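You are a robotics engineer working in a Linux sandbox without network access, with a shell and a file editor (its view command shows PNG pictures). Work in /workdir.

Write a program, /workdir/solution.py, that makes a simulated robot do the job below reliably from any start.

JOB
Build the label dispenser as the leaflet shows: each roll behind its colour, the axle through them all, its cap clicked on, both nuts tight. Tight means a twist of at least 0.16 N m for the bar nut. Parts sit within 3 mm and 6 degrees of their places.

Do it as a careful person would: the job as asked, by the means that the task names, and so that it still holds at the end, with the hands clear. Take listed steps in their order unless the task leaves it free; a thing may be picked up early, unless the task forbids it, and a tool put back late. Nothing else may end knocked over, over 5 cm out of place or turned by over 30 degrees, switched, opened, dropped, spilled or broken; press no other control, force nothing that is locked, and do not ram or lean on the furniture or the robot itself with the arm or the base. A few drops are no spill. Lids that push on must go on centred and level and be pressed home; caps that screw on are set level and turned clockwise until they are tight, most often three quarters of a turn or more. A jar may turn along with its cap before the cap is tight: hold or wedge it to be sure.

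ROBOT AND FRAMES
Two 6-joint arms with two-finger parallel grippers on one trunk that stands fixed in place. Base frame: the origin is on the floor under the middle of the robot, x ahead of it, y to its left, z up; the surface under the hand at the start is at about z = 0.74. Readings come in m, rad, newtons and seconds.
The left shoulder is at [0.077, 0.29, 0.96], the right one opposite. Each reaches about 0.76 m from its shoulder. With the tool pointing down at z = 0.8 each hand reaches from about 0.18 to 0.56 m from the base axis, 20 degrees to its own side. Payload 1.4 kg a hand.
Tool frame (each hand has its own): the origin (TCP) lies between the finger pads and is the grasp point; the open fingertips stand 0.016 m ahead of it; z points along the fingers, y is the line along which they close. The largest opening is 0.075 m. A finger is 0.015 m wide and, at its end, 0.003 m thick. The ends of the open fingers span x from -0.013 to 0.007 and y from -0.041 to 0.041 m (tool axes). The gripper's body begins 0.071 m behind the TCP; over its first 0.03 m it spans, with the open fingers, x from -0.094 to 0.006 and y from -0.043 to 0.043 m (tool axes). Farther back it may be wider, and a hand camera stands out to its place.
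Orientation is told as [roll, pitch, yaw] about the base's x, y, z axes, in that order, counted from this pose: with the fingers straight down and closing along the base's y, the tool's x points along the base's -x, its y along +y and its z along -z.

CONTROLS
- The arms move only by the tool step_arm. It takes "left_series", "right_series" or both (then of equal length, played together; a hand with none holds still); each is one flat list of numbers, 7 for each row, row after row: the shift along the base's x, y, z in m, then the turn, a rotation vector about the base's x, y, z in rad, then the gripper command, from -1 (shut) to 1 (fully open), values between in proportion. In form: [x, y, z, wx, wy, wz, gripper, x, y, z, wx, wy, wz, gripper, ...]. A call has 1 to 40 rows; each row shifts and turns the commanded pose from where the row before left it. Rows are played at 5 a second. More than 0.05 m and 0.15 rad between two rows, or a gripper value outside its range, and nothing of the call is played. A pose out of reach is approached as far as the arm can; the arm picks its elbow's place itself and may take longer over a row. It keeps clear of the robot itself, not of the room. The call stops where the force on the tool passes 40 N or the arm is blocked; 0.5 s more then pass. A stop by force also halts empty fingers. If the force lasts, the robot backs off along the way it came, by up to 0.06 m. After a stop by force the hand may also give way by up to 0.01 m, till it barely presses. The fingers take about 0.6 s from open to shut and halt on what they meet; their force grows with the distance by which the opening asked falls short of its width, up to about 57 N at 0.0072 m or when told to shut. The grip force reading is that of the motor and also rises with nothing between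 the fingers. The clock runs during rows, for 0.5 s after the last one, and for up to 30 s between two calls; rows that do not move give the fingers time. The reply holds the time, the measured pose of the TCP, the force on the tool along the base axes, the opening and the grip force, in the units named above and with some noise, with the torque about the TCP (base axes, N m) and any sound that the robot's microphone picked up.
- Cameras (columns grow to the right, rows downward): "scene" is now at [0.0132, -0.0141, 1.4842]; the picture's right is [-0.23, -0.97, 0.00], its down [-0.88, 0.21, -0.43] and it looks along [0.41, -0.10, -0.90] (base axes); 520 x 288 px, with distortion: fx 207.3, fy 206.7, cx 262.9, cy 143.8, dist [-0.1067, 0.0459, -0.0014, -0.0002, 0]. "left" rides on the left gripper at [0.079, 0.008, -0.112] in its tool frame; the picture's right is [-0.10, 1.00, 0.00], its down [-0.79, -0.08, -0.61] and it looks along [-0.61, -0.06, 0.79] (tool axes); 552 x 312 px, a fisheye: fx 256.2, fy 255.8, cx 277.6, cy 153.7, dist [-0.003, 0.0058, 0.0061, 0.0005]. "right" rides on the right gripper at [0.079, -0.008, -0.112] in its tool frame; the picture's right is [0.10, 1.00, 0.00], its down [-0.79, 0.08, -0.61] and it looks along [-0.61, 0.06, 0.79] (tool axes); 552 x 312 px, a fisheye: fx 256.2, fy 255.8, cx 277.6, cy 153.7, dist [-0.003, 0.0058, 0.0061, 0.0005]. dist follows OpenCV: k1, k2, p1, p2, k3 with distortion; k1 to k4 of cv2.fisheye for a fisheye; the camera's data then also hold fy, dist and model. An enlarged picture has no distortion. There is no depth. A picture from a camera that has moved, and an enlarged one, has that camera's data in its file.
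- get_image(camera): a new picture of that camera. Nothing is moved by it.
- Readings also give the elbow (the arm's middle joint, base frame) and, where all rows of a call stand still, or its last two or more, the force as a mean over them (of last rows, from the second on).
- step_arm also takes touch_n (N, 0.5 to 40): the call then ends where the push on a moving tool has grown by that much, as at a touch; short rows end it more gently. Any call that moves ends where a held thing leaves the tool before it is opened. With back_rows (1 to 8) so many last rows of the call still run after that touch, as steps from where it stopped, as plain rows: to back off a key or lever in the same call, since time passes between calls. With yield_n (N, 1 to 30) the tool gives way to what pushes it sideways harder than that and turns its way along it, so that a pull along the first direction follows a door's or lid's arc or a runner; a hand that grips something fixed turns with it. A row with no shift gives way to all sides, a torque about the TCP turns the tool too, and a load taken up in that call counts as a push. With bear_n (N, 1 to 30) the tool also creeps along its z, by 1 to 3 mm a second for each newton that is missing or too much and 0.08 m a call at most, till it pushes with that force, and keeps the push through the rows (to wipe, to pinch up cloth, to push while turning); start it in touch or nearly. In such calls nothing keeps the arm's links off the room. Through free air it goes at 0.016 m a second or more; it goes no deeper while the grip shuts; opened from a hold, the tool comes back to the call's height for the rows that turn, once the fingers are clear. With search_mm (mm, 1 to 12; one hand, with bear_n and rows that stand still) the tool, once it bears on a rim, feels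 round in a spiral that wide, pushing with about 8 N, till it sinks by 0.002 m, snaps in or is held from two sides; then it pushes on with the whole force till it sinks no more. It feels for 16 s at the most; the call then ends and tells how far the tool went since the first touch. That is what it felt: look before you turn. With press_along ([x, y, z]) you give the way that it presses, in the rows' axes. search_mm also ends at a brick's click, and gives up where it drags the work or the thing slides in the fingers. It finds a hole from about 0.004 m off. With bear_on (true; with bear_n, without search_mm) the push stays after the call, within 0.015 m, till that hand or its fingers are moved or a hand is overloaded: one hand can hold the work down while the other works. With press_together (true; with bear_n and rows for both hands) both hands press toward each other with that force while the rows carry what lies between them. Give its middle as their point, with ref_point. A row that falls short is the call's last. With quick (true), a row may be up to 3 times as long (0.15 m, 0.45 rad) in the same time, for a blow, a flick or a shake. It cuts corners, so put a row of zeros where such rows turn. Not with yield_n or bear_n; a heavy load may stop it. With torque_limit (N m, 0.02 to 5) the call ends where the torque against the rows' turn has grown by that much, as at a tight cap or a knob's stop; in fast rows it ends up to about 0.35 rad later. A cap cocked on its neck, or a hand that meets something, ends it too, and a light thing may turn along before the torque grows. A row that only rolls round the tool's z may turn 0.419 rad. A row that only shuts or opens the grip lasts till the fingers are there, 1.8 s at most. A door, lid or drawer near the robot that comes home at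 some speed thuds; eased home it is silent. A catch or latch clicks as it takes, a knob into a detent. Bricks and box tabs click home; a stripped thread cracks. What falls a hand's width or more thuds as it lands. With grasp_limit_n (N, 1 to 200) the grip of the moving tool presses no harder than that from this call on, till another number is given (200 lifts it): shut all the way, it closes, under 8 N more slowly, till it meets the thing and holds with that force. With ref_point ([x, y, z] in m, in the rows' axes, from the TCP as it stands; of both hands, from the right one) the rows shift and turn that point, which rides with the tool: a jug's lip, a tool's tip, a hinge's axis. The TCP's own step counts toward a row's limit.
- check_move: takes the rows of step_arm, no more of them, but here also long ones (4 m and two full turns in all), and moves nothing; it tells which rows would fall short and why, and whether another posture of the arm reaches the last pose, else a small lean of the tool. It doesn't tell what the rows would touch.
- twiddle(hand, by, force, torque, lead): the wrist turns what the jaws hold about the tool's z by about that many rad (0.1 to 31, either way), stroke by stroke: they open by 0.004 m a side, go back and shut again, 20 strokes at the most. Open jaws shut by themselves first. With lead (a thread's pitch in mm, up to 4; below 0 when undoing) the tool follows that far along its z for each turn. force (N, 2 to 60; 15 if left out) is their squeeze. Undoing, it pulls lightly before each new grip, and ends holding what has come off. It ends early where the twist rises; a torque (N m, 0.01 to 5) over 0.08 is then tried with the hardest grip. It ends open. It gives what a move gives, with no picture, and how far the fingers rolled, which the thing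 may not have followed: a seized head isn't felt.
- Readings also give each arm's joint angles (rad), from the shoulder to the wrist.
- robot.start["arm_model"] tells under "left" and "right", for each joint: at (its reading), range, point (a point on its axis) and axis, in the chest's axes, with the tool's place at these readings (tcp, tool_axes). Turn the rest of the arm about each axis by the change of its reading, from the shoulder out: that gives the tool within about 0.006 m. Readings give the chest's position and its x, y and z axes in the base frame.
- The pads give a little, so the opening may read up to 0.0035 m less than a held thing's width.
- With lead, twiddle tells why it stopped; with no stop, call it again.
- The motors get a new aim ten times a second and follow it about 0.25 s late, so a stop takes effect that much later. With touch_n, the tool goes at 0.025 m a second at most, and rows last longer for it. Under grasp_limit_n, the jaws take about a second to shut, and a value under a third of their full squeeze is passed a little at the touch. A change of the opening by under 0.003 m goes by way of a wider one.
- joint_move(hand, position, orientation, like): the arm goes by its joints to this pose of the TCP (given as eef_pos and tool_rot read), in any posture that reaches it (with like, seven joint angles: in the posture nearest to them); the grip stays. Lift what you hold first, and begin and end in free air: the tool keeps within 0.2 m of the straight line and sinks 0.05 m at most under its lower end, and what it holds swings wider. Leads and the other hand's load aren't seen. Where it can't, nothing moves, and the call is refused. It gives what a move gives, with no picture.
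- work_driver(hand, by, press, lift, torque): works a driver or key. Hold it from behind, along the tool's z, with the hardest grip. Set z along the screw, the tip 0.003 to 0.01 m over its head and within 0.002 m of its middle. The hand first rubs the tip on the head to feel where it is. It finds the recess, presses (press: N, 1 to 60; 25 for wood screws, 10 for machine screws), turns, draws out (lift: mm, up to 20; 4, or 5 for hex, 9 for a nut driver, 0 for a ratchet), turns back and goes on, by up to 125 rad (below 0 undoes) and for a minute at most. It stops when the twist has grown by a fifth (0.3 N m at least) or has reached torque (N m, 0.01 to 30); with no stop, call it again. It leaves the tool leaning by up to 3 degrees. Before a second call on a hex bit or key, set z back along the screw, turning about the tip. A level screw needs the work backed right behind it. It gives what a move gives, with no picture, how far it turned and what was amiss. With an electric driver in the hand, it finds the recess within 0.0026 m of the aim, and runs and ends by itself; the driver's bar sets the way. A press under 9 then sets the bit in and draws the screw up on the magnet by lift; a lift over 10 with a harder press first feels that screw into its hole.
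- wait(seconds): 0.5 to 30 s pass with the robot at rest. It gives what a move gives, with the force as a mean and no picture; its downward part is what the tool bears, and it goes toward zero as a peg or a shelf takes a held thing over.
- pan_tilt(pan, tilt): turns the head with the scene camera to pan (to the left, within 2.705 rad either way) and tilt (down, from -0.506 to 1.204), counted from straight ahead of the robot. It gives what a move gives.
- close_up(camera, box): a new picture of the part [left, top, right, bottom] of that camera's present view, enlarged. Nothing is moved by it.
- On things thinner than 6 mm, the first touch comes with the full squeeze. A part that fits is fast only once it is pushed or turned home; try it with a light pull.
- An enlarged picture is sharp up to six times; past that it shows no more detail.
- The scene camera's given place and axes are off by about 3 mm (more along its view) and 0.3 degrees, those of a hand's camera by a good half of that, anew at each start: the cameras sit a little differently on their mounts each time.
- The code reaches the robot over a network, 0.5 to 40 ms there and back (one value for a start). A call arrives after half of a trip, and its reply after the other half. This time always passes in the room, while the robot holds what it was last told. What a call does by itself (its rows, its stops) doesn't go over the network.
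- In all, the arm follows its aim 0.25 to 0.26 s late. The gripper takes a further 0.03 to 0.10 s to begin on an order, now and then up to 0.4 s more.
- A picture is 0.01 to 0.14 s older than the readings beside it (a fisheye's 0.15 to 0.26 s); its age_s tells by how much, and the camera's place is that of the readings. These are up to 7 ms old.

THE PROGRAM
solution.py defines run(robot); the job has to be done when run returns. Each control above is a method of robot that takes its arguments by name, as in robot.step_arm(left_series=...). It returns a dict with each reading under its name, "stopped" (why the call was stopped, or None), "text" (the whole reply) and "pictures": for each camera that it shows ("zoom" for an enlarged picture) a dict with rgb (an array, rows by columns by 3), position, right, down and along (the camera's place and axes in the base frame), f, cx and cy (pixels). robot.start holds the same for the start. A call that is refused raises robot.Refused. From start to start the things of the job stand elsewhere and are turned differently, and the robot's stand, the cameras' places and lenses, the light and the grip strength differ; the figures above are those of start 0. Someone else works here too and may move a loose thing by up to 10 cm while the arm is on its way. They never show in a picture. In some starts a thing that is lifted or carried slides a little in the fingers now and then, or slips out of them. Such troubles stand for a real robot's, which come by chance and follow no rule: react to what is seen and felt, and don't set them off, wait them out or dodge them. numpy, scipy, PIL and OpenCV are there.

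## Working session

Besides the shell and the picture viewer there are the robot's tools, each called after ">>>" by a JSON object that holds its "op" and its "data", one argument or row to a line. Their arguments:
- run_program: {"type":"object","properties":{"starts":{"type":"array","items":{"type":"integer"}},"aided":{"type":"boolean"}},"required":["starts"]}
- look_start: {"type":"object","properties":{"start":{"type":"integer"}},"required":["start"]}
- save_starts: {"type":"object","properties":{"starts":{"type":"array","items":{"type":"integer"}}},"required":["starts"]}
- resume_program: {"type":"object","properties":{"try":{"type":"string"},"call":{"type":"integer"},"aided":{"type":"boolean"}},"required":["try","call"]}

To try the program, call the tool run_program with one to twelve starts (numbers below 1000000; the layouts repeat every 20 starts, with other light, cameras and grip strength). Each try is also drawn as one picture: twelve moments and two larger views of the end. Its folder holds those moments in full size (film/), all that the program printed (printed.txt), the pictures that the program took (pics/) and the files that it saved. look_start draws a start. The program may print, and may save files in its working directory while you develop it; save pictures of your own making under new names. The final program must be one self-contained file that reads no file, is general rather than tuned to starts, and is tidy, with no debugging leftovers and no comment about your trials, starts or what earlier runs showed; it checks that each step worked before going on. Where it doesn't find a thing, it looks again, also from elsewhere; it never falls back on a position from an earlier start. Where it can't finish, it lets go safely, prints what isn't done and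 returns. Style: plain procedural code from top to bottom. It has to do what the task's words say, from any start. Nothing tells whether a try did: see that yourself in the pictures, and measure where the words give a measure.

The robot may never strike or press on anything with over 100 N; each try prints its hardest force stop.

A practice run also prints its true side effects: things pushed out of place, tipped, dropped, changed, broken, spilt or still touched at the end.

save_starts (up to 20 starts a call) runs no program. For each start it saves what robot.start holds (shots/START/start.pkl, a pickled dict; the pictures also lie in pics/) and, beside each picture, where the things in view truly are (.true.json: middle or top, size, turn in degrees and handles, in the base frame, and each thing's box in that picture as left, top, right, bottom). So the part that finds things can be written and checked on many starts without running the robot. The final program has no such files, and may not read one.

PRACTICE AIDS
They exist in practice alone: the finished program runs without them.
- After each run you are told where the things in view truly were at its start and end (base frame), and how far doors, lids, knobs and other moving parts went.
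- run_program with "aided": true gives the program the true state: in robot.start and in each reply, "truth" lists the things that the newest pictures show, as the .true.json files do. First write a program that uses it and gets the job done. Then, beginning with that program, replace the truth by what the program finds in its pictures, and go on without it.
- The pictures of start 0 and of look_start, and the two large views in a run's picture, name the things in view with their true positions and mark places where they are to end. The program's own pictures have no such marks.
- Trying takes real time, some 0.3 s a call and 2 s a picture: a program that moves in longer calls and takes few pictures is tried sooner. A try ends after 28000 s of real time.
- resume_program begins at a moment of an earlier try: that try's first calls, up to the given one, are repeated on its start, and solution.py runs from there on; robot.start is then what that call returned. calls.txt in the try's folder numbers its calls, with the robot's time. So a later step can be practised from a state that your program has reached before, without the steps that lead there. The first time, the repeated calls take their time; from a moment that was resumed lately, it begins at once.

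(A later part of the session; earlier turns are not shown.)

```bash
cd /workdir && cat src/c_filter.py src/f_search.py; cat ex.sh
```

```text
# ---------------------------------------------------------------- kinematics

def chain(hand, angles):
    """The tool's pose and each joint's axis and place at these joint angles."""
    arm = ARMS[hand]
    motion, axes, points = pose(), [], []
    for axis, point, angle in zip(arm["axes"], arm["points"], angles - arm["home"]):
        axes.append(motion[:3, :3] @ axis)
        points.append(apply(motion, point))
        motion = motion @ turned_about(point, angle * axis)
    return motion @ arm["tool"], np.array(axes), np.array(points)


def joints_for(hand, goal):
    """Joint angles that put the tool at a pose, and the smallest room that a joint has left."""
    arm = ARMS[hand]
    reach = goal[:3, 3] - 0.044 * goal[:3, 0] - 0.15 * goal[:3, 2] - arm["points"][0]
    heading = np.arctan2(reach[1], reach[0]) * arm["axes"][0][2]
    angles = np.array([heading, 0.6, 1.5, 1.0, 1.57, 0.0])
    for _ in range(25):
        tool, axes, points = chain(hand, angles)
        error = difference(goal, tool)
        if np.abs(error).max() < 1e-4:
            low, high = arm["range"].T
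            return angles, min((angles - low).min(), (high - angles).min(), 0.4 * angles[2] ** 2)
        jacobian = twists(axes, points - tool[:3, 3])
        step = np.linalg.solve(jacobian.T @ jacobian + 1e-5 * np.eye(6), jacobian.T @ error)
        angles = angles + step / max(1.0, np.abs(step).max() / 0.6)
    return angles, -1.0


def gravity_torques(tool, axes, points):
    """Rough torque of the arm's own weight on each joint."""
    weights = [(1, 1.5, points[1:3].mean(0)), (2, 1.0, points[2:4].mean(0)), (3, 0.5, points[4]),
               (5, 0.9, apply(tool, (-0.03, 0, -0.11)))]
    torques = np.zeros(6)
    for last, mass, centre in weights:
        moments = np.cross(centre - points, -9.81 * mass * Z)
        torques[:last + 1] += (moments * axes).sum(1)[:last + 1]
    return torques


# ---------------------------------------------------------------- the filter

SHOULDER_ERROR = np.array([0.008, 0.005, 0.004, 0.007, 0.012, 0.004])
JOINT_OFFSET = np.array([0.01, 0.015, 0.015, 0.045, 0.045, 0.05])
JOINT_SAG = np.array([0, 0.0008, 0.001, 0.009, 0.011, 0])
JOINT_PLAY = np.array([0.003, 0.002, 0.003, 0.003, 0.003, 0.003])
SCENE_CAMERA_ERROR = np.array([0.003, 0.003, 0.005, 0.005, 0.005, 0.005])


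def new_states(spread, mean=0.0):
    """Appends states to the filter and returns their indices."""
    count = len(BELIEF["mean"])
    BELIEF["mean"] = np.r_[BELIEF["mean"], np.zeros(len(spread)) + mean]
    BELIEF["cov"] = np.pad(BELIEF["cov"], (0, len(spread)))
    indices = np.arange(count, count + len(spread))
    BELIEF["cov"][indices, indices] = np.square(spread)
    return indices


def fade(indices, keep, spread):
    """Lets states forget: each keeps a share of its value and tends to the given spread."""
    BELIEF["mean"][indices] *= keep
    BELIEF["cov"][indices] *= np.reshape(keep, (-1, 1))
    BELIEF["cov"][:, indices] *= keep
    BELIEF["cov"][indices, indices] += (1 - np.square(keep)) * np.square(spread)


def set_frame(name, parent, local, spread, kind=None):
    """Poses a frame on its parent, forgetting what was known of it."""
    if name not in FRAMES:
        FRAMES[name] = {"states": new_states(np.zeros(6)), "kind": kind or "none"}
    FRAMES[name].update(parent=parent, local=local, lost=False)
    fade(FRAMES[name]["states"], np.zeros(6), spread)


def arm_error(hand, angles, mean):
    """The motion from the read to the true tool pose, and its change with the filter's states."""
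    arm = ARMS[hand]
    read, axes, points = chain(hand, angles)
    torques = gravity_torques(read, axes, points)
    error = mean[arm["offset"]] + mean[arm["play"]] + mean[arm["sag"]] * torques
    true, axes, points = chain(hand, angles + error)
    shoulder = shifted(turned_about(arm["points"][0], mean[arm["shoulder"][3:]]), mean[arm["shoulder"][:3]])
    joints = twists(axes @ shoulder[:3, :3].T, apply(shoulder, points))
    jacobian = np.zeros((6, len(mean)))
    jacobian[:, arm["shoulder"]] = np.hstack([np.eye(6, 3), twists(np.eye(3), arm["points"][0])])
    jacobian[:, arm["offset"]] = jacobian[:, arm["play"]] = joints
    jacobian[:, arm["sag"]] = joints * torques
    return shoulder @ true @ inverse(read), jacobian


def frame(name, mean):
    """The pose of a hand or frame, and its twist for a change of each of the filter's states."""
    if name == "room":
        return pose(), np.zeros((6, len(mean)))
    if name in HANDS:
        error, jacobian = arm_error(name, ARMS[name]["angles"], mean)
        return error @ ARMS[name]["read"], jacobian
    entry = FRAMES[name]
    matrix, jacobian = frame(entry["parent"], mean)
    error = mean[entry["states"]]
    matrix = matrix @ entry["local"] @ pose(error[:3], turn(error[3:]))
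    jacobian[:3, entry["states"][:3]] = matrix[:3, :3] @ turn(-error[3:])
    jacobian[:, entry["states"][3:]] = twists(matrix[:3, :3].T, matrix[:3, 3])
    return matrix, jacobian


def where(name, seen_from="room"):
    """The best estimate of a pose."""
    return inverse(frame(seen_from, BELIEF["mean"])[0]) @ frame(name, BELIEF["mean"])[0]


def doubt(name, seen_from):
    """The standard deviation of a frame's position, as seen from another."""
    relative = frame(name, BELIEF["mean"])[1] - frame(seen_from, BELIEF["mean"])[1]
    shift = relative[:3] + np.cross(relative[3:].T, where(name)[:3, 3]).T
    return np.sqrt(np.trace(shift @ BELIEF["cov"] @ shift.T))


def reading_for(hand, goal):
    """The pose that the arm reads when the tool truly is at the goal, with its joint angles."""
    mean = BELIEF["mean"].copy()
    mean[ARMS[hand]["play"]] = 0
    reading = inverse(arm_error(hand, ARMS[hand]["angles"], mean)[0]) @ goal
    angles, room = joints_for(hand, reading)
    return inverse(arm_error(hand, angles, mean)[0]) @ goal, angles, room


def note_readings(reply):
    """Takes over the readings of a reply, and lets the filter follow the arms."""
    ROBOT["last"] = reply
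    ROBOT["heard"] += str(reply.get("heard", ""))
    for hand in HANDS:
        arm = ARMS[hand]
        roll, pitch, yaw = reply[hand + "_tool_rot"]
        angles = np.array(reply[hand + "_joint angles"])[arm["joints"]]
        travel = np.abs(angles - arm["angles"])
        if travel.max() > 0:
            fade(arm["play"], np.exp(-travel / 0.02 - travel.max() / 0.2), JOINT_PLAY)
            BELIEF["cov"][arm["offset"], arm["offset"]] += min(travel.max(), 0.5) * 0.002 ** 2
        arm.update(read=pose(reply[hand + "_eef_pos"], downward(yaw, pitch, roll)), angles=angles,
                   gap=reply[hand + "_finger_gap"])
        for side in (-1, 1):
            FRAMES[f"{hand} finger {side}"]["local"] = pose(side * arm["gap"] / 2 * Y)


def camera_pose(picture):
    axes = np.array([picture["right"], picture["down"], picture["along"]], float).T
    return pose(picture["position"], turn(turn_vector(axes)))


def set_up(robot):
    """Fills the tables from what the robot tells at the start."""
    start = robot.start
    for table in (ROBOT, ARMS, FRAMES, BELIEF):
        table.clear()
    ROBOT.update(robot=robot, lenses=dict(start["pictures"]), random=np.random.default_rng(0), heard="",
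                 stands=[])
    BELIEF.update(mean=np.zeros(0), cov=np.zeros((0, 0)))
    chest = pose(start["chest position"], np.array(start["chest axes"], float).T)
    for hand in HANDS:
        model = start["arm_model"][hand]
        joints = np.flatnonzero(np.abs(model["axis"]).sum(1))
        home = np.array(model["at"])[joints]
        ARMS[hand] = {
            "joints": joints, "home": home, "angles": home, "range": np.array(model["range"])[joints],
            "axes": unit(np.array(model["axis"])[joints]) @ chest[:3, :3].T,
            "points": apply(chest, np.array(model["point"])[joints]),
            "tool": chest @ pose(model["tcp"], turn(turn_vector(np.array(model["tool_axes"]).T))),
            "shoulder": new_states(SHOULDER_ERROR), "offset": new_states(JOINT_OFFSET), "play": new_states(JOINT_PLAY),
            "sag": new_states(JOINT_SAG / 2, JOINT_SAG), "opening": MAX_OPENING, "holds": None}
        set_frame(hand + " body", hand, pose(), np.zeros(6), "hand")
        for side in (-1, 1):
            set_frame(f"{hand} finger {side}", hand, pose(), np.zeros(6), f"finger {side}")
    note_readings(start)
    for hand in HANDS:
        mount = inverse(ARMS[hand]["read"]) @ camera_pose(start["pictures"][hand])
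        set_frame(hand + " camera", hand, mount, [0.002] * 3 + [0.003] * 3, "camera")
    set_frame("scene camera", "room", camera_pose(start["pictures"]["scene"]), SCENE_CAMERA_ERROR)




# ---------------------------------------------------------------- finding the parts

TABLE_HEIGHT = 0.745
WORKSPACE = (0.17, 0.69), (-0.64, 0.64)
ROLLS = [f"roll {number}" for number in range(1, 7)]
END_PLATES = ["end plate 1", "end plate 2"]
DIVIDERS = [f"divider {number}" for number in range(1, 6)]
NUTS = ["nut 1", "nut 2"]
KIT = {"bar": ["bar"], "roll": ROLLS, "cap": ["cap"], "nut": NUTS, "plate": DIVIDERS + END_PLATES, "axle": ["axle"]}
PARTS = [name for names in KIT.values() for name in names]

# Ways to rest: the height over the table and the tilt about the part's x. The first is as the kit is laid out.
RESTS = {"bar": [(0.016, 0), (0.006, 0)], "axle": [(0.019, 0), (0.0085, -0.033)],
         "plate": [(0.046, 0), (PLATE_HALF, np.pi / 2)],
         "roll": [(0.030, 0), (ROLL_RADIUS, 0), (ROLL_HALF, np.pi / 2)],
         "cap": [(CAP_HALF, 0), (0.012, np.pi / 2)],
         "nut": [(0, 0), (NUT_HEIGHT, np.pi), (0.012, np.pi / 2)]}
HEADINGS = {"bar": 72, "axle": 72, "plate": 24}


def colours(view, points):
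    """Hue in degrees, saturation and brightness of a view at points of the room."""
    pixels = project(view, apply(inverse(where(view["camera"])), points))
    return np.moveaxis(view["hsv"][row_and_column(view, pixels)], -1, 0)


def main_hue(hue, saturation, brightness):
    """The hue of the most vivid samples."""
    total = np.sum((saturation ** 2 * brightness) ** 3 * np.exp(1j * np.radians(hue)))
    return np.angle(total, deg=True) % 360


def hue_gap(first, second):
    return np.abs((first - second + 180) % 360 - 180)


def upper_points(kind, rotation):
    """Some points on those faces of a shape that look upward when it is turned this way."""
    points = []
    for corners, planes in zip(SHAPES[kind]["corners"], SHAPES[kind]["planes"]):
        for plane in planes[planes[:, :3] @ rotation[2] > 0.6]:
            face = corners[np.abs(corners @ plane[:3] + plane[3]) < 1e-5]
            points += [share * face + (1 - share) * face.mean(0) for share in (0.45, 0.75)]
    return np.random.default_rng(0).permutation(np.vstack(points))[:40]


def colour_scores(view, name, rotation, places):
    """For many places of a part, how much of its upper side has the part's own colour in a view."""
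    kind = FRAMES[name]["kind"]
    points = upper_points(kind, rotation)
    hue, saturation, brightness = colours(view, places[:, None] + points @ rotation.T)
    grey = (saturation < 0.24) & ((saturation < 0.12) | (hue_gap(hue, 125) > 45))
    if kind == "cap":
        right = (hue_gap(hue, 187) < 20) & (saturation > 0.4)
    elif kind == "nut":
        right = (hue_gap(hue, 40) < 20) & (saturation > 0.6)
    elif kind == "roll":
        gaps = hue_gap(np.arange(361)[:, None], np.array([FRAMES[roll]["hue"] for roll in ROLLS]))
        own = (gaps.argmin(1) == ROLLS.index(name)) & (gaps.min(1) < 25)
        right = own[hue.astype(int)] & (saturation > 0.45)
    elif kind == "axle":
        right = grey & ((brightness < 0.38) | (points[:, 1] > KNOB_LENGTH - AXLE_HALF))
    elif kind == "plate":
        right = grey & ((brightness < 0.5) == (name in END_PLATES))
    elif kind == "bar":
        right = grey
    else:
        right = saturation < 0.33
    return right.mean(1)


def read_labels(view):
    """Notes the colour of the label in front of each roll's place, from left to right."""
    patch = box((BASE_FRONT,), np.linspace(-0.011, 0.011, 23), np.linspace(-0.02, -0.003, 12))
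    hues = [main_hue(*colours(view, apply(where("base"), patch + (2.5 - index) * SLOT_PITCH * Y)))
            for index in range(len(ROLLS))]
    for name, hue in zip(ROLLS, hues):
        FRAMES[name]["hue"] = hue
    return min(hue_gap(*pair) for pair in itertools.combinations(hues, 2)) > 10


def outline_scores(view, name, rotation, places, tolerance):
    """For many places of a part, how much of its outline has an edge within the tolerance."""
    camera = where(view["camera"])
    distance = np.linalg.norm(places.mean(0) - camera[:3, 3])
    cells = np.round(places[:, :2] / (distance / 5)) @ (1, 1000)
    scores = np.zeros(len(places))
    for cell in np.unique(cells):
        middle = places[cells == cell].mean(0)
        points, _, normals = visible_edges(view, name, {view["camera"]: camera, name: pose(middle, rotation)})
        if len(points) > 20:
            some = ROBOT["random"].permutation(len(points))[:80]
            pixels = project(view, apply(inverse(camera), places[cells == cell, None] + points[some] - middle))
            misses = np.square(nearest_edges(view, pixels, normals[some])).sum(2)
            scores[cells == cell] = np.mean(1 / (1 + misses / (tolerance * view["f"] / distance) ** 2), axis=1)
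    return scores


def sightings(view, name, area, rests, step):
    """Scores and likely poses of a part in an area (xs, ys), given the (height, rotation) it may rest in."""
    grid = np.stack(np.meshgrid(*[np.arange(*limits, step) for limits in area]), -1)
    ground = np.c_[grid.reshape(-1, 2), np.full(grid[..., 0].size, rests[0][0])]
    robot = {other: place for other, place in all_poses(BELIEF["mean"]).items()
             if other.startswith((*HANDS, "scene"))}
    clear = inside(view, project(view, apply(inverse(where(view["camera"])), ground)))
    clear[clear] = unhidden(view["camera"], ground[clear], robot)
    found = []
    for height, rotation in rests:
        places, scores = ground * (1, 1, 0) + height * Z, np.zeros(len(ground))
        scores[clear] = 0.25 * colour_scores(view, name, rotation, places[clear])
        likely = scores > 0.08
        if likely.any():
            scores[likely] += outline_scores(view, name, rotation, places[likely], 0.7 * step)
            peaks = scores == cv2.dilate(scores.reshape(grid.shape[:2]), np.ones((7, 7))).ravel()
            found += [(scores[k], pose(places[k], rotation)) for k in np.flatnonzero(peaks & (scores > 0.5))]
    return found


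def pokes(kind, other_kind, relative, margin):
    """Whether a point of one shape, posed on another shape, lies in that one."""
    points = apply(relative, SHAPES[kind]["points"])
    return any(((points @ planes[:, :3].T + planes[:, 3]).max(1) < margin).any()
               for planes in SHAPES[other_kind]["planes"])


def obstacles(name):
    """Kind and pose of all known things but the named one."""
    return [(entry["kind"], where(other)) for other, entry in FRAMES.items()
            if other != name and entry["kind"] in OBSTACLES and not entry["lost"]]


def is_taken(name, place, things):
    """Whether the core of a part at a pose would lie in one of the things."""
    core = place @ np.diag([0.7, 0.7, 0.7, 1])
    return any(pokes(FRAMES[name]["kind"], kind, inverse(other) @ core, 0.002) for kind, other in things)


def confirm(view, name, candidates, spread, least):
    """Of the best (score, pose) candidates, fits a part at the one where outline and colour match best."""
    fitted, things = [], obstacles(name)
    ranked = [place for _, place in sorted(candidates, key=lambda entry: -entry[0])[:200]]
    for candidate in itertools.islice((place for place in ranked if not is_taken(name, place, things)), 10):
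        set_frame(name, "room", candidate, spread)
        before = dict(BELIEF)
        share = fit(name, [view], least)
        if share and not is_taken(name, where(name), things):
            colour = colour_scores(view, name, where(name)[:3, :3], where(name)[None, :3, 3])[0]
            fitted.append(((colour > 0.45) * (share + 0.25 * colour), where(name)))
        BELIEF.update(before)
    score, best = max(fitted, key=lambda entry: entry[0], default=(0, pose()))
    set_frame(name, "room", best, spread)
    FRAMES[name]["lost"] = not (score and fit(name, [view], least))
    return not FRAMES[name]["lost"]


def locate_base(view):
    rests = [(TABLE_HEIGHT + BASE_HEIGHT, turn(yaw * Z)) for yaw in np.arange(-10, 11) * 0.05]
    candidates = sightings(view, "base", ((0.25, 0.55), (-0.3, 0.3)), rests, 0.005)
    return confirm(view, "base", candidates, [0.005, 0.005, 0.01, 1e-4, 1e-4, 0.03], 0.85)


def locate(view, name, anyhow=False):
    """Searches a view for a part that rests as the kit is laid out, or else anyhow on the table or base."""
    kind, base = FRAMES[name]["kind"], where("base")
    supports = [(base[2, 3] - BASE_HEIGHT, WORKSPACE)]
    if anyhow:
        corners = corners_of("base")[:, :2]
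        supports.append((base[2, 3], np.c_[corners.min(0), corners.max(0)]))
    candidates = []
    for level, area in supports:
        rests = []
        for height, tilt in RESTS[kind] if anyhow else RESTS[kind][:1]:
            same_all_round = kind in ("nut", "cap") and tilt != np.pi / 2 or kind == "roll" and tilt
            count = 1 if same_all_round else HEADINGS.get(kind, 16) if anyhow else 1 + (kind == "axle")
            rests += [(level + height, base[:3, :3] @ spin[:3, :3] @ turn(tilt * X)) for spin in spins(Z, count)]
        candidates += sightings(view, name, area, rests, 0.0025)
    return confirm(view, name, candidates, [0.003, 0.003, 0.002, 0.01, 0.01, 0.08 if anyhow else 0.01], 0.5)
#!/bin/bash
# ex.sh run from to [grep -v pattern]   compact log excerpt
sed -n "$2,$3p" runs/$1/log.txt | grep -v "${4:-fit.* base .* ok}" | sed -E 's/step_arm //; s/ +/ /g; s/\[ /[/g; s/ \]/]/g; s/-?0\. /0 /g; s/-?0\.\]/0]/g; s/ M \[[^]]*\]//; s/ t=[0-9.]*//; s/, /,/g' | cut -c1-${5:-150}
```

```bash
cd /workdir && cat src/d_vision.py src/dev.py
```

```text
# ---------------------------------------------------------------- pictures and outlines

DIRECTIONS = 8


def lens_pixels(camera, points):
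    """Where points appear in a camera's whole picture."""
    lens = ROBOT["lenses"][camera]
    x, y, z = apply(inverse(where(camera + " camera")), points).T
    radius = np.hypot(x, y) + 1e-9
    if lens["model"] == "fisheye":
        bent = np.arctan2(radius, z)
    else:
        slope = np.minimum(radius / np.maximum(z, 1e-3), 1.6)
        bent = slope * (1 + lens["dist"][0] * slope ** 2 + lens["dist"][1] * slope ** 4)
    return np.c_[x, y] * (lens["f"] * bent / radius)[:, None] + (lens["cx"], lens["cy"])


def greenness(image):
    return 2 * image[..., 1] - image[..., 0] - image[..., 2]


def mat_pixels(image):
    """Where the green mat fills the neighbourhood of a pixel: its lines and shadows belong to no part."""
    image = cv2.medianBlur(image, 5)
    green = greenness(image)
    mat = (green > 0.14) & (green < 0.5) & (np.abs(image[..., 0] - image[..., 2]) < 0.25)
    mat &= green > 0.72 * np.median(green[mat] if mat.any() else 0)
    return cv2.erode(cv2.dilate(np.uint8(mat), np.ones((3, 3))), np.ones((9, 9))) > 0


def prepare(camera, picture):
    """A view: the picture, with the nearest edge pixel of each direction for every pixel."""
    image = cv2.GaussianBlur(np.log(picture["rgb"].astype(np.float32) + 30), (0, 0), 0.8)
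    green = cv2.GaussianBlur(greenness(image), (0, 0), 0.8)
    gradients = [cv2.Sobel(np.dstack([image, green]), cv2.CV_32F, *order) * 250 for order in ((1, 0), (0, 1))]
    channel = np.hypot(*gradients).argmax(2)[..., None]
    across, down = [np.take_along_axis(gradient, channel, 2)[..., 0] for gradient in gradients]
    mat = mat_pixels(image)
    edges = (cv2.Canny(across.astype(np.int16), down.astype(np.int16), 35, 70, L2gradient=True) > 0) & ~mat
    direction = np.arctan2(down, across) * DIRECTIONS / np.pi
    nearest = np.full((DIRECTIONS, *edges.shape, 2), -999, np.int16)
    for index in range(DIRECTIONS):
        mask = edges & (np.abs((direction - index + DIRECTIONS / 2) % DIRECTIONS - DIRECTIONS / 2) < 0.9)
        if mask.any():
            labels = cv2.distanceTransformWithLabels(np.uint8(~mask), cv2.DIST_L2, 5,
                                                     labelType=cv2.DIST_LABEL_PIXEL)[1]
            nearest[index] = np.argwhere(mask)[:, ::-1].astype(np.int16)[labels - 1]
    hsv = cv2.cvtColor(picture["rgb"].astype(np.float32) / 255, cv2.COLOR_RGB2HSV)
    return {"camera": camera + " camera", "rgb": picture["rgb"], "hsv": hsv, "nearest": nearest,
            "image": np.dstack([np.exp(0.5 * image), 6 * green]), "mat": mat, "f": picture["f"], "centre": np.array([picture["cx"], picture["cy"]]),
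            "size": np.array(edges.shape[::-1])}


def pixel_box(camera, points, margin):
    """The corners of the part of a camera's picture that covers the points and a margin round them."""
    points = np.reshape(points, (-1, 1, 3)) + box(*[(-margin, margin)] * 3)
    pixels = lens_pixels(camera, points.reshape(-1, 3))
    size = np.array(ROBOT["lenses"][camera]["rgb"].shape[1::-1])
    low = np.clip(pixels.min(0), 0, size - 40)
    return low, np.clip(pixels.max(0), low + 40, size)


def enlarge(camera, low, high):
    reply = ROBOT["robot"].close_up(camera=camera, box=[int(value) for value in (*low, *high)])
    picture = reply["pictures"]["zoom"]
    if camera in HANDS:
        ARMS[camera]["read"] = camera_pose(picture) @ inverse(FRAMES[camera + " camera"]["local"])
    return picture


def look(camera, points, margin=0.01):
    """An enlarged view that covers the points, with a margin in metres round them."""
    return prepare(camera, enlarge(camera, *pixel_box(camera, points, margin)))


def stitch(pictures, points):
    """One view of the points, put together from enlarged pictures of the scene camera."""
    focus = 850.0
    seen = apply(inverse(where("scene camera")), points)
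    pixels = focus * np.clip(seen[:, :2] / seen[:, 2:], -1.3, 1.3)
    size = np.ptp(pixels, axis=0).astype(int)
    total, weight = np.zeros((size[1], size[0], 3)), np.full((size[1], size[0], 1), 1e-6)
    for picture in pictures:
        scale = focus / picture["f"]
        shift = -pixels.min(0) - scale * np.array([picture["cx"], picture["cy"]])
        warp = np.c_[scale * np.eye(2), shift]
        share = np.outer(*map(np.bartlett, picture["rgb"].shape[:2]))
        share = cv2.warpAffine(share, warp, size)[..., None]
        total += share * cv2.warpAffine(picture["rgb"], warp, size, flags=cv2.INTER_CUBIC)
        weight += share
    centre = -pixels.min(0)
    return prepare("scene", {"rgb": np.uint8(total / weight), "f": focus, "cx": centre[0], "cy": centre[1]})


def overview(points):
    """A sharp view of a wide area from the scene camera."""
    low, high = pixel_box("scene", points, 0)
    tile = np.minimum((140, 78), high - low)
    starts = [np.linspace(first, last, int(np.ceil((last - first) / (0.8 * length))) + 1)
              for first, last, length in zip(low, high - tile, tile)]
    return stitch([enlarge("scene", start, start + tile) for start in itertools.product(*starts)], points)


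def project(view, points):
    """Pixels of points that are given in the camera's axes."""
    return view["centre"] + view["f"] * points[..., :2] / np.maximum(points[..., 2:], 1e-3)


def inside(view, pixels, border=3):
    return ((pixels > border) & (pixels < view["size"] - 1 - border)).all(-1)


def behind(planes, eye, points, grow):
    """Which points a convex solid, grown by a margin, hides from the eye."""
    start = planes[:, :3] @ eye + planes[:, 3] - grow
    fall = start - (points @ planes[:, :3].T + planes[:, 3] - grow)
    crossing = start / np.where(np.abs(fall) < 1e-12, 1e-12, fall)
    enter = np.where(fall >= 0, crossing, 0).max(1, initial=0)
    return enter < np.where(fall < 0, crossing, 1).min(1, initial=1)


def behind_arm(hand, eye, points):
    """Which points the links of an arm hide from the eye."""
    joints = chain(hand, ARMS[hand]["angles"])[2]
    links = [np.linspace(joints[k], joints[k + 1], count) for k, count in ((1, 8), (2, 8), (3, 3))]
    centres, rays = np.vstack(links) - eye, points - eye
    along = np.clip(rays @ centres.T / (rays ** 2).sum(1)[:, None], 0, 1)
    return (np.linalg.norm(along[..., None] * rays[:, None] - centres, axis=2) < 0.045).any(1)


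def all_poses(mean):
    """The pose of every frame."""
    poses = {name: frame(name, mean)[0] for name in ("room", *HANDS)}
    while len(poses) < len(FRAMES) + 3:
        for name, entry in FRAMES.items():
            if name not in poses and entry["parent"] in poses:
                error = mean[entry["states"]]
                poses[name] = poses[entry["parent"]] @ entry["local"] @ pose(error[:3], turn(error[3:]))
    return poses


def unhidden(camera, points, poses, own=None):
    """Which points a camera sees past the parts, hands and arms."""
    eye = poses[camera][:3, 3]
    hidden = np.zeros(len(points), bool)
    for name, entry in FRAMES.items():
        if name not in poses or entry["lost"] and name != own:
            continue
        into = inverse(poses[name])
        local_eye, local_points = apply(into, eye), apply(into, points)
        for planes in SHAPES[entry["kind"]]["planes"]:
            hidden |= behind(planes, local_eye, local_points, -0.0002 if name == own else 0.0003)
    if camera == "scene camera" and "left" in poses:
        hidden |= behind_arm("left", eye, points) | behind_arm("right", eye, points)
    return ~hidden


def outline(name, eye, focus):
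    """A part's edges and, for an eye in the part's axes, the outlines of round faces that show wide enough."""
    model = SHAPES[FRAMES[name]["kind"]]
    edges = [model["edges"]]
    for matrix, radius, start, end in model["rounds"]:
        x, y, _ = apply(inverse(matrix), eye)
        if 1.5 < np.hypot(x, y) / radius < focus / 6:
            for side in (-1, 1):
                angle = np.arctan2(y, x) + side * np.arccos(radius / np.hypot(x, y))
                ends = [(radius * np.cos(angle), radius * np.sin(angle), z) for z in (start, end)]
                edges.append(placed(matrix, polyline(ends, 0.002 if end - start < 0.05 else 0.003)))
    return np.vstack(edges)


def inner_twins(edges, pixels, normals):
    """Which samples lie just inside another edge, too near it to be told apart in the picture."""
    outward = normals * np.sign(((pixels - pixels.sum(0) / max(len(pixels), 1)) * normals).sum(1))[:, None]
    ahead = outward @ pixels.T - (outward * pixels).sum(1)[:, None]
    first, second = np.nonzero((ahead > 0) & (ahead < 3) & (np.abs(edges[:, 3:] @ edges[:, 3:].T) > 0.995))
    apart = edges[second, :3] - edges[first, :3]
    along = np.abs((apart * edges[first, 3:]).sum(1))
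    twins = (along < 0.0025) & (np.linalg.norm(apart, axis=1) > along + 0.0015)
    return np.isin(np.arange(len(edges)), first[twins])


def direction_index(normals):
    return np.round(np.arctan2(normals[:, 1], normals[:, 0]) * DIRECTIONS / np.pi).astype(int) % DIRECTIONS


def row_and_column(view, pixels):
    """Indices into a picture, for pixels of any shape (..., 2)."""
    column, row = np.moveaxis(np.clip(np.round(pixels), 0, view["size"] - 1).astype(int), -1, 0)
    return row, column


def visible_edges(view, name, poses):
    """Point, pixel and normal in the picture of each edge sample that a view should show."""
    camera, part = poses[view["camera"]], poses[name]
    edges = placed(part, outline(name, apply(inverse(part), camera[:3, 3]), view["f"]))
    seen = placed(inverse(camera), edges)
    pixels = project(view, seen[:, :3])
    along = project(view, seen[:, :3] + 1e-4 * seen[:, 3:]) - pixels
    keep = inside(view, pixels) & (seen[:, 2] > 0.03)
    keep &= np.linalg.norm(along, axis=1) * seen[:, 2] > 2e-5 * view["f"]
    keep[keep] = unhidden(view["camera"], edges[keep, :3], poses, name)
    normals = unit(along[:, ::-1] * (-1, 1) + 1e-12)
    keep[keep] = ~inner_twins(edges[keep], pixels[keep], normals[keep])
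    cells = np.c_[pixels // 4, direction_index(normals)]
    keep = np.flatnonzero(keep)[np.sort(np.unique(cells[keep], axis=0, return_index=True)[1])]
    return edges[keep, :3], pixels[keep], normals[keep]


def expected_edges(view, name, poses):
    """Pixel, normal and the pixel's change with the part's twist, for each visible edge sample."""
    points, pixels, normals = visible_edges(view, name, poses)
    camera = poses[view["camera"]]
    seen = apply(inverse(camera), points)
    slopes = camera[:3, :2].T - (seen[:, :2] / seen[:, 2:])[..., None] * camera[:3, 2]
    slopes *= (view["f"] / seen[:, 2])[:, None, None]
    change = np.concatenate([slopes, np.cross(points[:, None], slopes)], axis=2)
    return pixels, normals, change


def nearest_edges(view, pixels, normals):
    """For pixels of any shape (..., samples, 2): the way to the nearest edge of the same direction."""
    return view["nearest"][(direction_index(normals), *row_and_column(view, pixels))] - pixels


def fine_edges(view, pixels, normals, reach):
    """The distance along each normal to the edge there, to a fraction of a pixel, or NaN."""
    steps = np.arange(-reach - 1.5, reach + 1.6, 0.5)
    profile = 0
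    for aside in (-1.5, 0, 1.5):
        grid = (pixels + aside * normals[:, ::-1] * (-1, 1))[:, None] + steps[:, None] * normals[:, None]
        profile = profile + cv2.remap(view["image"], grid.astype(np.float32), None, cv2.INTER_LINEAR,
                                      borderMode=cv2.BORDER_REPLICATE) / 3
    contrast = np.linalg.norm(profile[:, 4:] - profile[:, :-4], axis=2)
    before, middle, after, steps = contrast[:, :-2], contrast[:, 1:-1], contrast[:, 2:], steps[3:-3]
    peaks = (middle >= before) & (middle > after) & (middle > 0.35)
    best = np.argmax(peaks * np.sqrt(middle) * np.exp(-(steps / reach) ** 2), axis=1)
    before, middle, after = [values[np.arange(len(best)), best] for values in (before, middle, after)]
    offsets = steps[best] + 0.25 * (before - after) / np.minimum(before - 2 * middle + after, -1e-6)
    on_mat = view["mat"][row_and_column(view, pixels + offsets[:, None] * normals)]
    return np.where(peaks.any(1) & ~on_mat, offsets, np.nan)


def search_outline(views, expected, changes):
    """Tries many poses from the prior, slides each onto the nearest edges, and returns the best."""
    every = [slice(None, None, 1 + len(pixels) // 160) for pixels, _, _ in expected]
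    size = changes[0].shape[2]
    spread = max(np.sqrt(np.mean(np.square(change).sum((1, 2)))) for change in changes if len(change))
    guesses = ROBOT["random"].normal(size=(int(np.clip(spread * 12, 30, 300)), size)) * 1.2
    guesses[0] = 0
    for width in np.geomspace(np.clip(spread / 2, 2, 10), 1.2, 9):
        information, pull, score = np.eye(size), -guesses, -0.3 * np.square(guesses).sum(1)
        for view, (pixels, normals, _), change, some in zip(views, expected, changes, every):
            pixels, normals, change = pixels[some], normals[some], change[some]
            ways = nearest_edges(view, pixels + np.einsum("nij,gj->gni", change, guesses), normals)
            weights = 1 / (1 + np.square(ways).sum(2) / width ** 2) ** 2
            slopes = np.einsum("ni,nij->nj", normals, change)
            information = information + (weights[..., None] * slopes).transpose(0, 2, 1) @ slopes / width ** 2
            pull = pull + (weights * (ways * normals).sum(2)) @ slopes / width ** 2
            score = score + np.sqrt(weights).sum(1)
        best = guesses[np.argmax(score)]
        guesses = guesses + np.linalg.solve(information, pull[..., None])[..., 0]
    return best


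def fit(name, views, least=0.5):
    """Fits a part's outline to the views and updates the filter; tells the share of it that is found, or 0."""
    mean, cov = BELIEF["mean"], BELIEF["cov"]
    relative = np.vstack([frame(name, mean)[1] - frame(view["camera"], mean)[1] for view in views])
    variances, axes = np.linalg.eigh(relative @ cov @ relative.T)
    axes = axes[:, variances > 1e-12] / np.sqrt(variances[variances > 1e-12])
    gain = cov @ relative.T @ axes
    motions = (relative @ gain).reshape(len(views), 6, -1)
    guess = np.zeros(gain.shape[1])
    for reach in (None, 4, 2.5, 2):
        poses = all_poses(mean + gain @ guess)
        expected = [expected_edges(view, name, poses) for view in views]
        changes = [change @ motion for (_, _, change), motion in zip(expected, motions)]
        if sum(map(len, changes)) < 15:
            return 0.0
        if reach is None:
            guess = search_outline(views, expected, changes)
            continue
        offsets, slopes, weights = [], [], []
        for view, (pixels, normals, _), change in zip(views, expected, changes):
            if len(pixels):
                offsets.append(fine_edges(view, pixels, normals, reach))
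                slopes.append(np.einsum("ni,nij->nj", normals, change))
                weights.append(np.full(len(pixels), min(1.0, 60 / len(pixels))))
        offsets, slopes, weights = np.concatenate(offsets), np.vstack(slopes), np.concatenate(weights)
        found, offsets = ~np.isnan(offsets), np.nan_to_num(offsets)
        step = np.zeros_like(guess)
        for _ in range(4):
            trust = weights * found / (1 + np.square((offsets - slopes @ step) / (0.3 * reach)))
            information = np.eye(len(guess)) + (slopes.T * trust) @ slopes
            step = np.linalg.solve(information, slopes.T @ (trust * offsets) - guess)
        guess = guess + step
    share = np.mean(found & (np.abs(offsets - slopes @ step) < 1.0))
    FRAMES[name]["match"] = {"share": share, "count": len(found), "surprise": np.linalg.norm(guess)}
    if share < least or np.linalg.norm(guess) > 7:
        return 0.0
    BELIEF["mean"] = mean + gain @ guess
    BELIEF["cov"] = cov - gain @ (np.eye(len(guess)) - np.linalg.inv(information)) @ gain.T
    return share


def refit(name, views, modes, scales=(1, 3), least=0.5):
    """Fits a part that may have moved by multiples of some twists; a wider move must match clearly better."""
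    states, before = np.ix_(FRAMES[name]["states"], FRAMES[name]["states"]), dict(BELIEF)
    best, outcome = 0.0, before
    for index, scale in enumerate(scales):
        BELIEF.update(mean=before["mean"], cov=before["cov"].copy())
        BELIEF["cov"][states] += scale ** 2 * modes.T @ modes
        score = fit(name, views, least) - 0.07 * index
        if score > best:
            best, outcome = score, dict(BELIEF)
        if best > 0.75:
            break
    BELIEF.update(outcome)
    return best > 0


def corners_of(name):
    return apply(where(name), np.vstack(SHAPES[FRAMES[name]["kind"]]["corners"]))


# ---- development hooks
import time as _time, pickle as _pickle, os as _os
np.set_printoptions(precision=2, suppress=True, linewidth=200)
_LOG = open('log.txt', 'w')
_T0 = _time.time()
_N = {'calls': 0, 'fit': 0}
def log(*a):
    print(*a, file=_LOG, flush=True)
def mm(v):
    v = np.asarray(v, float)
    return np.r_[v[:3] * 1e3, np.degrees(v[3:])].round(2)
def pm(T):
    return mm(difference(T, pose()))
class _Counted:
    def __init__(s, robot): s._r = robot; s.start = robot.start; s.Refused = robot.Refused
    def __getattr__(s, k):
        f = getattr(s._r, k)
        def g(**kw):
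            r = f(**kw); _N['calls'] += 1
            if 'truth' in r: ROBOT['truth'] = r['truth']
            if k not in ('close_up', 'get_image'):
                h = kw.get('hand') or ('left' if 'left_series' in kw else 'right')
                extra = [l for l in r['text'].split('\n') if not l.startswith(('t:', 'left_', 'right_', 'chest', 'head pan', 'left joints', 'right joints'))]
                n = len(kw.get(h + '_series', [])) // 7
                tot = np.reshape(kw.get(h + '_series', [0] * 7), (-1, 7)).sum(0)
                log(f"#{_N['calls']} t={r.get('t')} {k} {h} n={n} d={mm(tot[:6])}", {a: b for a, b in kw.items() if 'series' not in a and a != 'hand'} or '', 'p', r.get(h + '_eef_pos'), 'F', r.get(h + '_wrist_force'), 'M', r.get(h + '_moment'), 'gap', r.get(h + '_finger_gap'), ' | '.join(extra))
            return r
        return g
_set_up = set_up
def set_up(robot):
    _set_up(_Counted(robot))
_fit = fit
def overlay(view, name, poses, col, im):
    px = expected_edges(view, name, poses)[0]
    for u, v in px: cv2.circle(im, (int(u * 16), int(v * 16)), 14, col, -1, cv2.LINE_AA, 4)
    return im
_os.makedirs('fits', exist_ok=True); _os.makedirs('dump', exist_ok=True)
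def dump(name, views, a):
    for v in views:
        if 'id' not in v:
            v['id'] = _N['view'] = _N.get('view', 0) + 1
            cv2.imwrite(f"dump/v{v['id']}.png", v['rgb'][..., ::-1], [cv2.IMWRITE_PNG_COMPRESSION, 1])
    used = np.flatnonzero(sum(np.abs(frame(n, BELIEF['mean'])[1]).sum(0) for n in [name, 'base'] + [v['camera'] for v in views]))
    _pickle.dump((name, a, [{k: v[k] for k in ('id', 'f', 'centre', 'camera')} for v in views], ARMS, FRAMES, BELIEF['mean'], used, BELIEF['cov'][np.ix_(used, used)]), open(f"dump/f{_N['fit'] + 1}.pkl", 'wb'))
def fit(name, views, *a, **k):
    before = all_poses(BELIEF['mean']); FRAMES[name].pop('match', None); t0 = _time.time()
    big = views[0]['size'].max() > 1000
    if not big: dump(name, views, a)
    ok = _fit(name, views, *a, **k)
    after = all_poses(BELIEF['mean']); _N['fit'] += 1
    m = FRAMES[name].get('match', {})
    c = views[0]['camera']
    d = difference(before[c] @ inverse(after[c]) @ after[name], before[name])
    log(f"   fit{_N['fit']} {name} {[v['camera'][0] for v in views]} {'ok' if ok else 'FAIL'}", ' '.join(f'{b:.3g}' for b in m.values()), 'moved', mm(d).round(1))
    for i, v in enumerate(views if ok or not big else []):
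        if big and _N.get('big') == (name, round(ok, 1)): continue
        _N['big'] = name, round(ok, 1)
        im = np.ascontiguousarray(v['rgb'][..., ::-1])
        overlay(v, name, after, (0, 255, 0) if ok else (0, 0, 255), im)
        cv2.imwrite(f"fits/{_N['fit']:04d}_{i}.jpg", im)
    return ok
def snap(tag):
    ROBOT['ncalls'] = _N['calls']
    _pickle.dump(({k: v for k, v in ROBOT.items() if k != 'robot'}, ARMS, FRAMES, BELIEF), open(f'snap_{tag}.pkl', 'wb'))
    log('SNAP', tag, 'call', _N['calls'], 'wall', round(_time.time() - _T0), 'cpu', round(_time.process_time()))
def restore(robot, path):
    a, b, c, d = _pickle.load(open(path, 'rb'))
    for t, v in ((ROBOT, a), (ARMS, b), (FRAMES, c), (BELIEF, d)):
        t.clear(); t.update(v)
    ROBOT['robot'] = _Counted(robot)
    if 'stands' not in ROBOT:
        W = pose((0.085, -0.004, -0.003)); ROBOT['stands'] = [('axle stand', W)] + [('plate stand', pose((-0.025, 0.184 + 0.037 * k, 0.024))) for k in range(7)]
    _N['calls'] = ROBOT.get('ncalls', 0)
def truth_parts(robot):
    T = robot.start['truth']
    bar = [t for t in T if t['name'] == 'guide bar'][0]['centre']
    O = np.array([bar[0] - 0.137, bar[1], 0.771])
    set_frame('base', 'room', pose(O), [0.003, 0.003, 0.003, 1e-4, 1e-4, 0.01], 'base')
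    n = 0
    for t in sorted(T, key=lambda t: t['centre'][1]):
        c = np.array(t['centre']) - O; s = [0.002, 0.002, 0.001, 0.01, 0.01, 0.01]
        if t['name'] in ('divider', 'end plate'):
            n += 1; set_frame(f'plate {n}', 'base', pose(c + 0.008 * Z), s, 'plate'); FRAMES[f'plate {n}']['dark'] = t['name'] == 'end plate'
        elif 'roll' in t['name']: set_frame(t['name'].split()[0] + ' roll', 'base', pose(c), s, 'roll')
        else:
            k = {'axle': 'axle', 'guide bar': 'bar', 'axle cap': 'cap'}[t['name']]; set_frame(k, 'base', pose(c), s, k)


KEEP = []
def keepv(tag, v):
    KEEP.append((tag, {k: v[k] for k in ('rgb', 'f', 'centre', 'camera')}, all_poses(BELIEF['mean']), {h: ARMS[h]['gap'] for h in HANDS}))
    _pickle.dump(KEEP, open('keep.pkl', 'wb'))


_nudge = nudge
def nudge(hand, goal, *a, **k):
    return _nudge(hand, goal, *a, **k)
def _wrap(fn):
    def g(*a, **k):
        t = _time.time()
        def sh(x): return pm(x) if isinstance(x, np.ndarray) and x.shape == (4, 4) else x if isinstance(x, (str, float, int)) else '.'
        log('>>', fn.__name__, *[sh(x) for x in a])
        r = fn(*a, **k)
        if fn.__name__ == 'plan_route': log('   plan', r['hand'], round(r['cost'], 2), 'relay' in r, 'from', pm(r['start'] @ r['grip'] @ pose(rotation=TOOL_DOWN)), 'to', pm(where('base') @ r['end'] @ r['grip'] @ pose(rotation=TOOL_DOWN)), round(_time.time() - t, 1))
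        if fn.__name__ in ('feel_along', 'steer', 'press_cap'): log('  ', fn.__name__, '->', round(r * 1e3, 2) if fn.__name__ == 'steer' else r)
        return r
    return g
for _f in ('plan_route', 'take', 'feed_axle', 'place', 'feel_along', 'steer', 'leave', 'put_in', 'screw_on', 'watch', 'find', 'withdraw', 'stand_down', 'start_axle', 'push_axle_home', 'click_cap', 'press_cap', 'calibrate', 'survey', 'put_back'):
    if _f in globals(): globals()[_f] = _wrap(globals()[_f])
_check_hold = check_hold
def check_hold(hand, seat, *a, **k):
    _check_hold(hand, seat, *a, **k)
    log('      at', mm(difference(where(ARMS[hand]['holds'], 'base'), seat)))
_sits = sits
def sits(name, seat, *a):
    r = _sits(name, seat, *a); log('   sits', name, r, mm(difference(where(name, 'base'), seat))); return r

def tr(pic=True):
    if 'truth' not in ROBOT and 'truth' not in ROBOT['robot'].start: return
    if pic: ROBOT['robot'].get_image(camera='scene')
    T = ROBOT['truth']; y0 = ROBOT.get('y0', 0.0)
    def row(sel, off):
        out = []
        for t in sorted(T, key=lambda t: -t['centre'][1]):
            if sel(t['name']):
                y = (t['centre'][1] - y0) * 1e3
                out.append(f"{(y - off + 17) % 34 - 17:+.0f}/{(t['centre'][2] * 1e3) % 100:.0f}/{t['tilt']}")
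        return ' '.join(out)
    log('   TRUE plates', row(lambda n: n in ('divider', 'end plate'), 0), ' rolls', row(lambda n: 'roll' in n, 17), [(t['name'], t['centre'], t['tilt']) for t in T if 'axle' in t['name']])
    if 'axle' in FRAMES: log('      est axle', pm(where('axle', 'base')))


_persist = persist
def persist(step, *a):
    r = _persist(step, *a)
    ROBOT['nstep'] = ROBOT.get('nstep', 0) + 1
    if ROBOT['nstep'] in (10, 16, 17, 18): tr()
    snap(f"s{ROBOT['nstep']}")
    return r
_survey = survey
def survey():
    T = ROBOT['robot'].start.get('truth')
    _survey()
    ROBOT['y0'] = round(where('base')[1, 3] / 0.05) * 0.05
    log('BASE', pm(where('base')))
    for n in PARTS: log('PART', n, FRAMES[n]['lost'], pm(where(n, 'base')))
    snap('s0')
_print = print
def print(*a, **k):
    if 'file' not in k: _print('PRINT', *a, file=_LOG, flush=True)
    _print(*a, **k)
def resume(robot, path):
    restore(robot, path)
    to_do = ROBOT['steps'][ROBOT.get('nstep', 0):]
    return [(s[0], globals()[s[1]], *s[2:]) for s in to_do]
_steps = steps
def steps():
    r = _steps()
    names = {id(v): k for k, v in globals().items() if not k.startswith('_')}
    ROBOT['steps'] = [(s[0], names[id(s[1])], *s[2:]) for s in r]
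    snap('s0')
    return r
```

```bash
cd /workdir && grep -n "PART nut\|PART cap\|BASE\|PRINT" runs/024_start41/log.txt | cut -c1-150; ./ex.sh 024_start41 425 470 | cut -c1-190; echo ------; ./ex.sh 024_start47 455 490 | cut -c1-190
```

```text
144:BASE [325.95 -99.29 768.51   0.     0.     0.14]
152:PART cap False [111.03 257.97 -13.44   0.14  -0.06  -0.01]
153:PART nut 1 False [116.46 335.82 -22.42  -0.02  -0.07  -0.01]
154:PART nut 2 False [110.47 437.9  -22.83  -0.3    0.03  -0.02]
448:PRINT Trying again: the nut 2 is not where it was.
469:PRINT Trying again: no hand can take the nut 2 to its place.
475:PRINT Trying again: no hand can take the nut 2 to its place.
480:PRINT Trying again: no hand can take the nut 2 to its place.
486:PRINT Trying again: no hand can take the nut 2 to its place.
491:PRINT Giving up: no hand can take the nut 2 to its place.
495:PRINT Not done: right nut, end plate 1, end plate 2, divider 1, divider 2, divider 5, divider 4, divider 3, roll 4, roll 2, roll 3, roll 6, roll 1
 fit230 nut 1 ['l'] ok 0.782 78 1.38 moved [0.2 0.2 0.5 -0.6 0.4 0]
#181 left n=3 d=[-0.73 -1.14 -0.57 -0.38 -0.64 0.9] p [0.2792,0.0334,0.805] F [4.4,-2.6,-1.3] gap 0.0358 
 fit232 nut 1 ['l'] ok 0.812 80 0.95 moved [-0.1 0 -0.1 0 -0.2 0]
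 steer -> 0.73
#183 left n=2 d=[0 0 0 0 0 0] {'grasp_limit_n': 42} p [0.2792,0.033,0.8049] F [-1.3,1.4,0.9] gap 0.0228 
#184 left n=28 d=[5.41 -1.13 -2.26 -6.81 1.87 -200.98] {'torque_limit': 0.2,'grasp_limit_n': 42} p [0.2851,0.0329,0.8035] F [-2.2,4.3,0.5] gap 0.0228 
#185 left n=5 d=[-0.58 -0.32 -0.45 -0.5 0.26 -14.89] p [0.284,0.0321,0.8029] F [2.4,-2.7,-0.2] gap 0.0226 
#186 left n=2 d=[0 0 0 0 0 0] p [0.2843,0.0321,0.803] F [0.7,-2.7,0.3] gap 0.0356 
 fit234 nut 1 ['l'] ok 0.731 78 0.882 moved [-0.1 0 0.1 -0.2 -0.9 0]
STROKE True 0.34 -9.625080870917513e-05 [-0.1 -0.01 -0.1 -0.16 -0.88 0]
#188 left n=5 d=[0 0 54.93 0 0 0] p [0.2842,0.0322,0.8561] F [0.8,-0.1,-1.4] gap 0.0356 
SNAP s2 call 188 wall 441 cpu 47
>> screw_on nut 2 right
 sits nut 2 False [163.33 566.2 -40.54 -0.3 0.03 -0.07]
>> plan_route nut 2 [-52. -128. 20.1 0 0 0] . . . 0.0
 plan left 0.28 True from [431.52 339.36 767.3 -0.28 -14.3 0.16] to [270.11 -97.54 804.58 -3.73 -14. -29.66] 0.9
>> take nut 2 .
#189 left n=21 d=[155.08 307.78 3.67 -14.44 -8.84 147.25] p [0.4392,0.3406,0.8628] F [-1.1,0.5,1.1] gap 0.0396 
 fit235 nut 2 ['l'] FAIL 0.296 98 1.55 moved [0 0 0 0 0 0]
 fit236 nut 2 ['l'] FAIL 0.289 97 1.38 moved [0 0 0 0 0 0]
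 fit237 nut 2 ['l'] FAIL 0.34 97 2.22 moved [0 0 0 0 0 0]
PRINT Trying again: the nut 2 is not where it was.
>> withdraw
>> screw_on nut 2 right
>> find nut 2 .
#191 left n=9 d=[-180.5 134.64 106.09 -1.09 13.42 0.09] p [0.2598,0.474,0.9676] F [0.0,-1.1,-1.9] gap 0.0396 
#192 right n=11 d=[-113.98 -111.83 2.98 -19.46 42.52 -57.22] p [0.2572,-0.4803,0.9713] F [-3.6,1.8,-2.1] gap 0.075 
 fit238 nut 2 ['s'] FAIL 0.691 68 1.64 moved [0 0 0 0 0 0]
 fit239 nut 2 ['s'] FAIL 0.448 58 2.45 moved [0 0 0 0 0 0]
 fit240 nut 2 ['s'] ok 0.561 57 0.587 moved [1.7 0 0.1 -0.1 0 0]
 fit241 nut 2 ['s'] ok 0.603 68 0.345 moved [0.8 -0.2 0.2 0 0 0.1]
 fit242 nut 2 ['s'] ok 0.629 70 0.593 moved [0 -1.1 -1. -0.2 0 0]
 fit243 nut 2 ['s'] ok 0.633 60 0.455 moved [-0.7 0.4 -1. 0 0 0]
 fit244 nut 2 ['s'] ok 0.717 53 0.279 moved [-0.1 0.6 0.2 0 0 0]
 fit245 nut 2 ['s'] ok 0.727 55 0.422 moved [1.1 -0.1 0.3 0 0 0]
 fit246 nut 2 ['s'] FAIL moved [0 0 0 0 0 0]
 fit247 nut 2 ['s'] ok 0.6 65 0.404 moved [0.4 0.5 0.4 -0.1 0 -0.1]
 fit248 nut 2 ['s'] ok 0.656 61 0.448 moved [0.8 1. 0.1 0 0 -0.1]
 fit249 nut 2 ['s'] FAIL moved [0 0 0 0 0 0]
 fit250 nut 2 ['s'] ok 0.717 53 0.147 moved [0.1 0.2 -0.2 0 0 0]
 sits nut 2 False [157.94 555.17 -26.83 22.88 115.05 114.84]
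>> plan_route nut 2 [-52. -128. 20.1 0 0 0] . . . 0.0
PRINT Trying again: no hand can take the nut 2 to its place.
>> withdraw
------
#196 left n=12 d=[163.78 316.72 0.25 9.39 -28.03 -42.45] p [0.4972,0.3498,0.8604] F [-4.3,-1.0,0.6] gap 0.0396 
 fit232 nut 2 ['l'] ok 0.71 100 3.45 moved [5.2 2.5 -7.4 -0.2 0 0]
 fit233 nut 2 ['l'] ok 0.71 100 3.18 moved [5.3 2.4 -7.6 -0.3 0.1 -0.1]
 fit234 nut 2 ['l'] ok 0.717 99 2.17 moved [5.6 2.4 -8. -0.3 0 0]
#198 left n=5 d=[6.24 0.81 -72.48 -0.45 -0.15 -0.25] p [0.5049,0.3495,0.7885] F [-1.5,-0.6,2.5] gap 0.0396 
>> steer left . . 0.003
 fit235 nut 2 ['l'] ok 0.737 99 1.42 moved [0.8 0.6 -1.4 0 0 0]
 fit236 nut 2 ['l'] ok 0.747 99 1.13 moved [1. 0.6 -1.6 0 0.1 0]
 fit237 nut 2 ['l'] ok 0.707 99 0.575 moved [1.2 0.6 -1.8 0 0.1 0]
 steer -> 2.0
#200 left n=5 d=[-0.56 1.92 -31.65 0.06 0.23 0.08] p [0.5043,0.351,0.7614] F [-4.3,-1.5,9.2] gap 0.0396 
>> steer left . . 0.0015 2
 fit238 nut 2 ['l'] ok 0.711 97 2.01 moved [0.3 1.6 -1.6 0.1 0.2 0.1]
 fit239 nut 2 ['l'] ok 0.677 96 1.46 moved [0.6 1.6 -1.8 0 0.4 0]
 fit240 nut 2 ['l'] ok 0.684 95 0.686 moved [0.7 1.6 -1.9 0 0.5 0]
#202 left n=3 d=[0.38 1.42 -5.86 0.36 0.34 0.37] p [0.5059,0.35,0.7597] F [-9.5,-0.8,23.0] gap 0.0396 
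 fit241 nut 2 ['l'] ok 0.701 97 2.5 moved [-0.4 -1.6 -1.9 0 0.3 -0.1]
 fit242 nut 2 ['l'] ok 0.711 97 1.82 moved [0.1 -1.6 -2.3 0.1 0.4 0]
 fit243 nut 2 ['l'] ok 0.691 97 0.829 moved [0.2 -1.6 -2.4 0.2 0.4 0]
#204 left n=3 d=[-1.53 1.06 -5.4 1.03 0.46 0.53] p [0.505,0.3495,0.7571] F [-10.1,1.7,29.8] gap 0.0396 
 fit244 nut 2 ['l'] ok 0.724 98 2.9 moved [-1.6 -0.6 -2.4 0 0.4 0]
 fit245 nut 2 ['l'] ok 0.684 98 2.15 moved [-1.2 -0.6 -2.7 0.1 0.5 0]
 fit246 nut 2 ['l'] ok 0.673 98 0.968 moved [-1.1 -0.6 -2.8 0.2 0.6 0]
 steer -> 2.62
#206 left n=2 d=[0 0 0 0 0 0] {'grasp_limit_n': 200} p [0.5145,0.3451,0.7616] F [1.7,0.9,1.5] gap 0.0228 stops so far: 1,the hardest at 40 N | stopped
#207 left n=8 d=[0 0 102.25 0 0 0] p [0.5106,0.3444,0.8587] F [1.7,0.7,-1.5] gap 0.0228 stops so far: 1,the hardest at 40 N
>> place left [-52. 0 13.6 0 0 0]
#208 left n=2 d=[0 0 7.89 0 0 0] p [0.5097,0.3445,0.8664] F [0.7,0.2,-1.8] gap 0.0228 stops so far: 1,the hardest at 40 N
#209 left n=21 d=[-182.44 -440.94 3.19 3.6 0.42 0.73] p [0.327,-0.0962,0.8724] F [-0.3,0.2,-1.2] gap 0.0228 stops so far: 1,the hardest at 40 N
>> watch right
 fit248 nut 2 ['l','r'] ok 0.734 128 1.48 moved [0.1 0.2 -0.3 0.8 0.9 0]
 fit249 nut 2 ['l','r'] ok 0.734 128 1.4 moved [0.2 0.2 -0.4 0.8 0.9 0]
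 fit250 nut 2 ['l','r'] ok 0.723 130 1.34 moved [0.3 0.2 -0.4 0.8 0.9 0]
 at [-2.34 -1.31 63.37 0.55 1.16 -0.39]
#212 left n=4 d=[1.3 0.68 -54.25 -0.53 -1.12 0.38] p [0.3281,-0.0946,0.8188] F [0.5,-0.7,1.8] gap 0.0228 stops so far: 1,the hardest at 40 N
```

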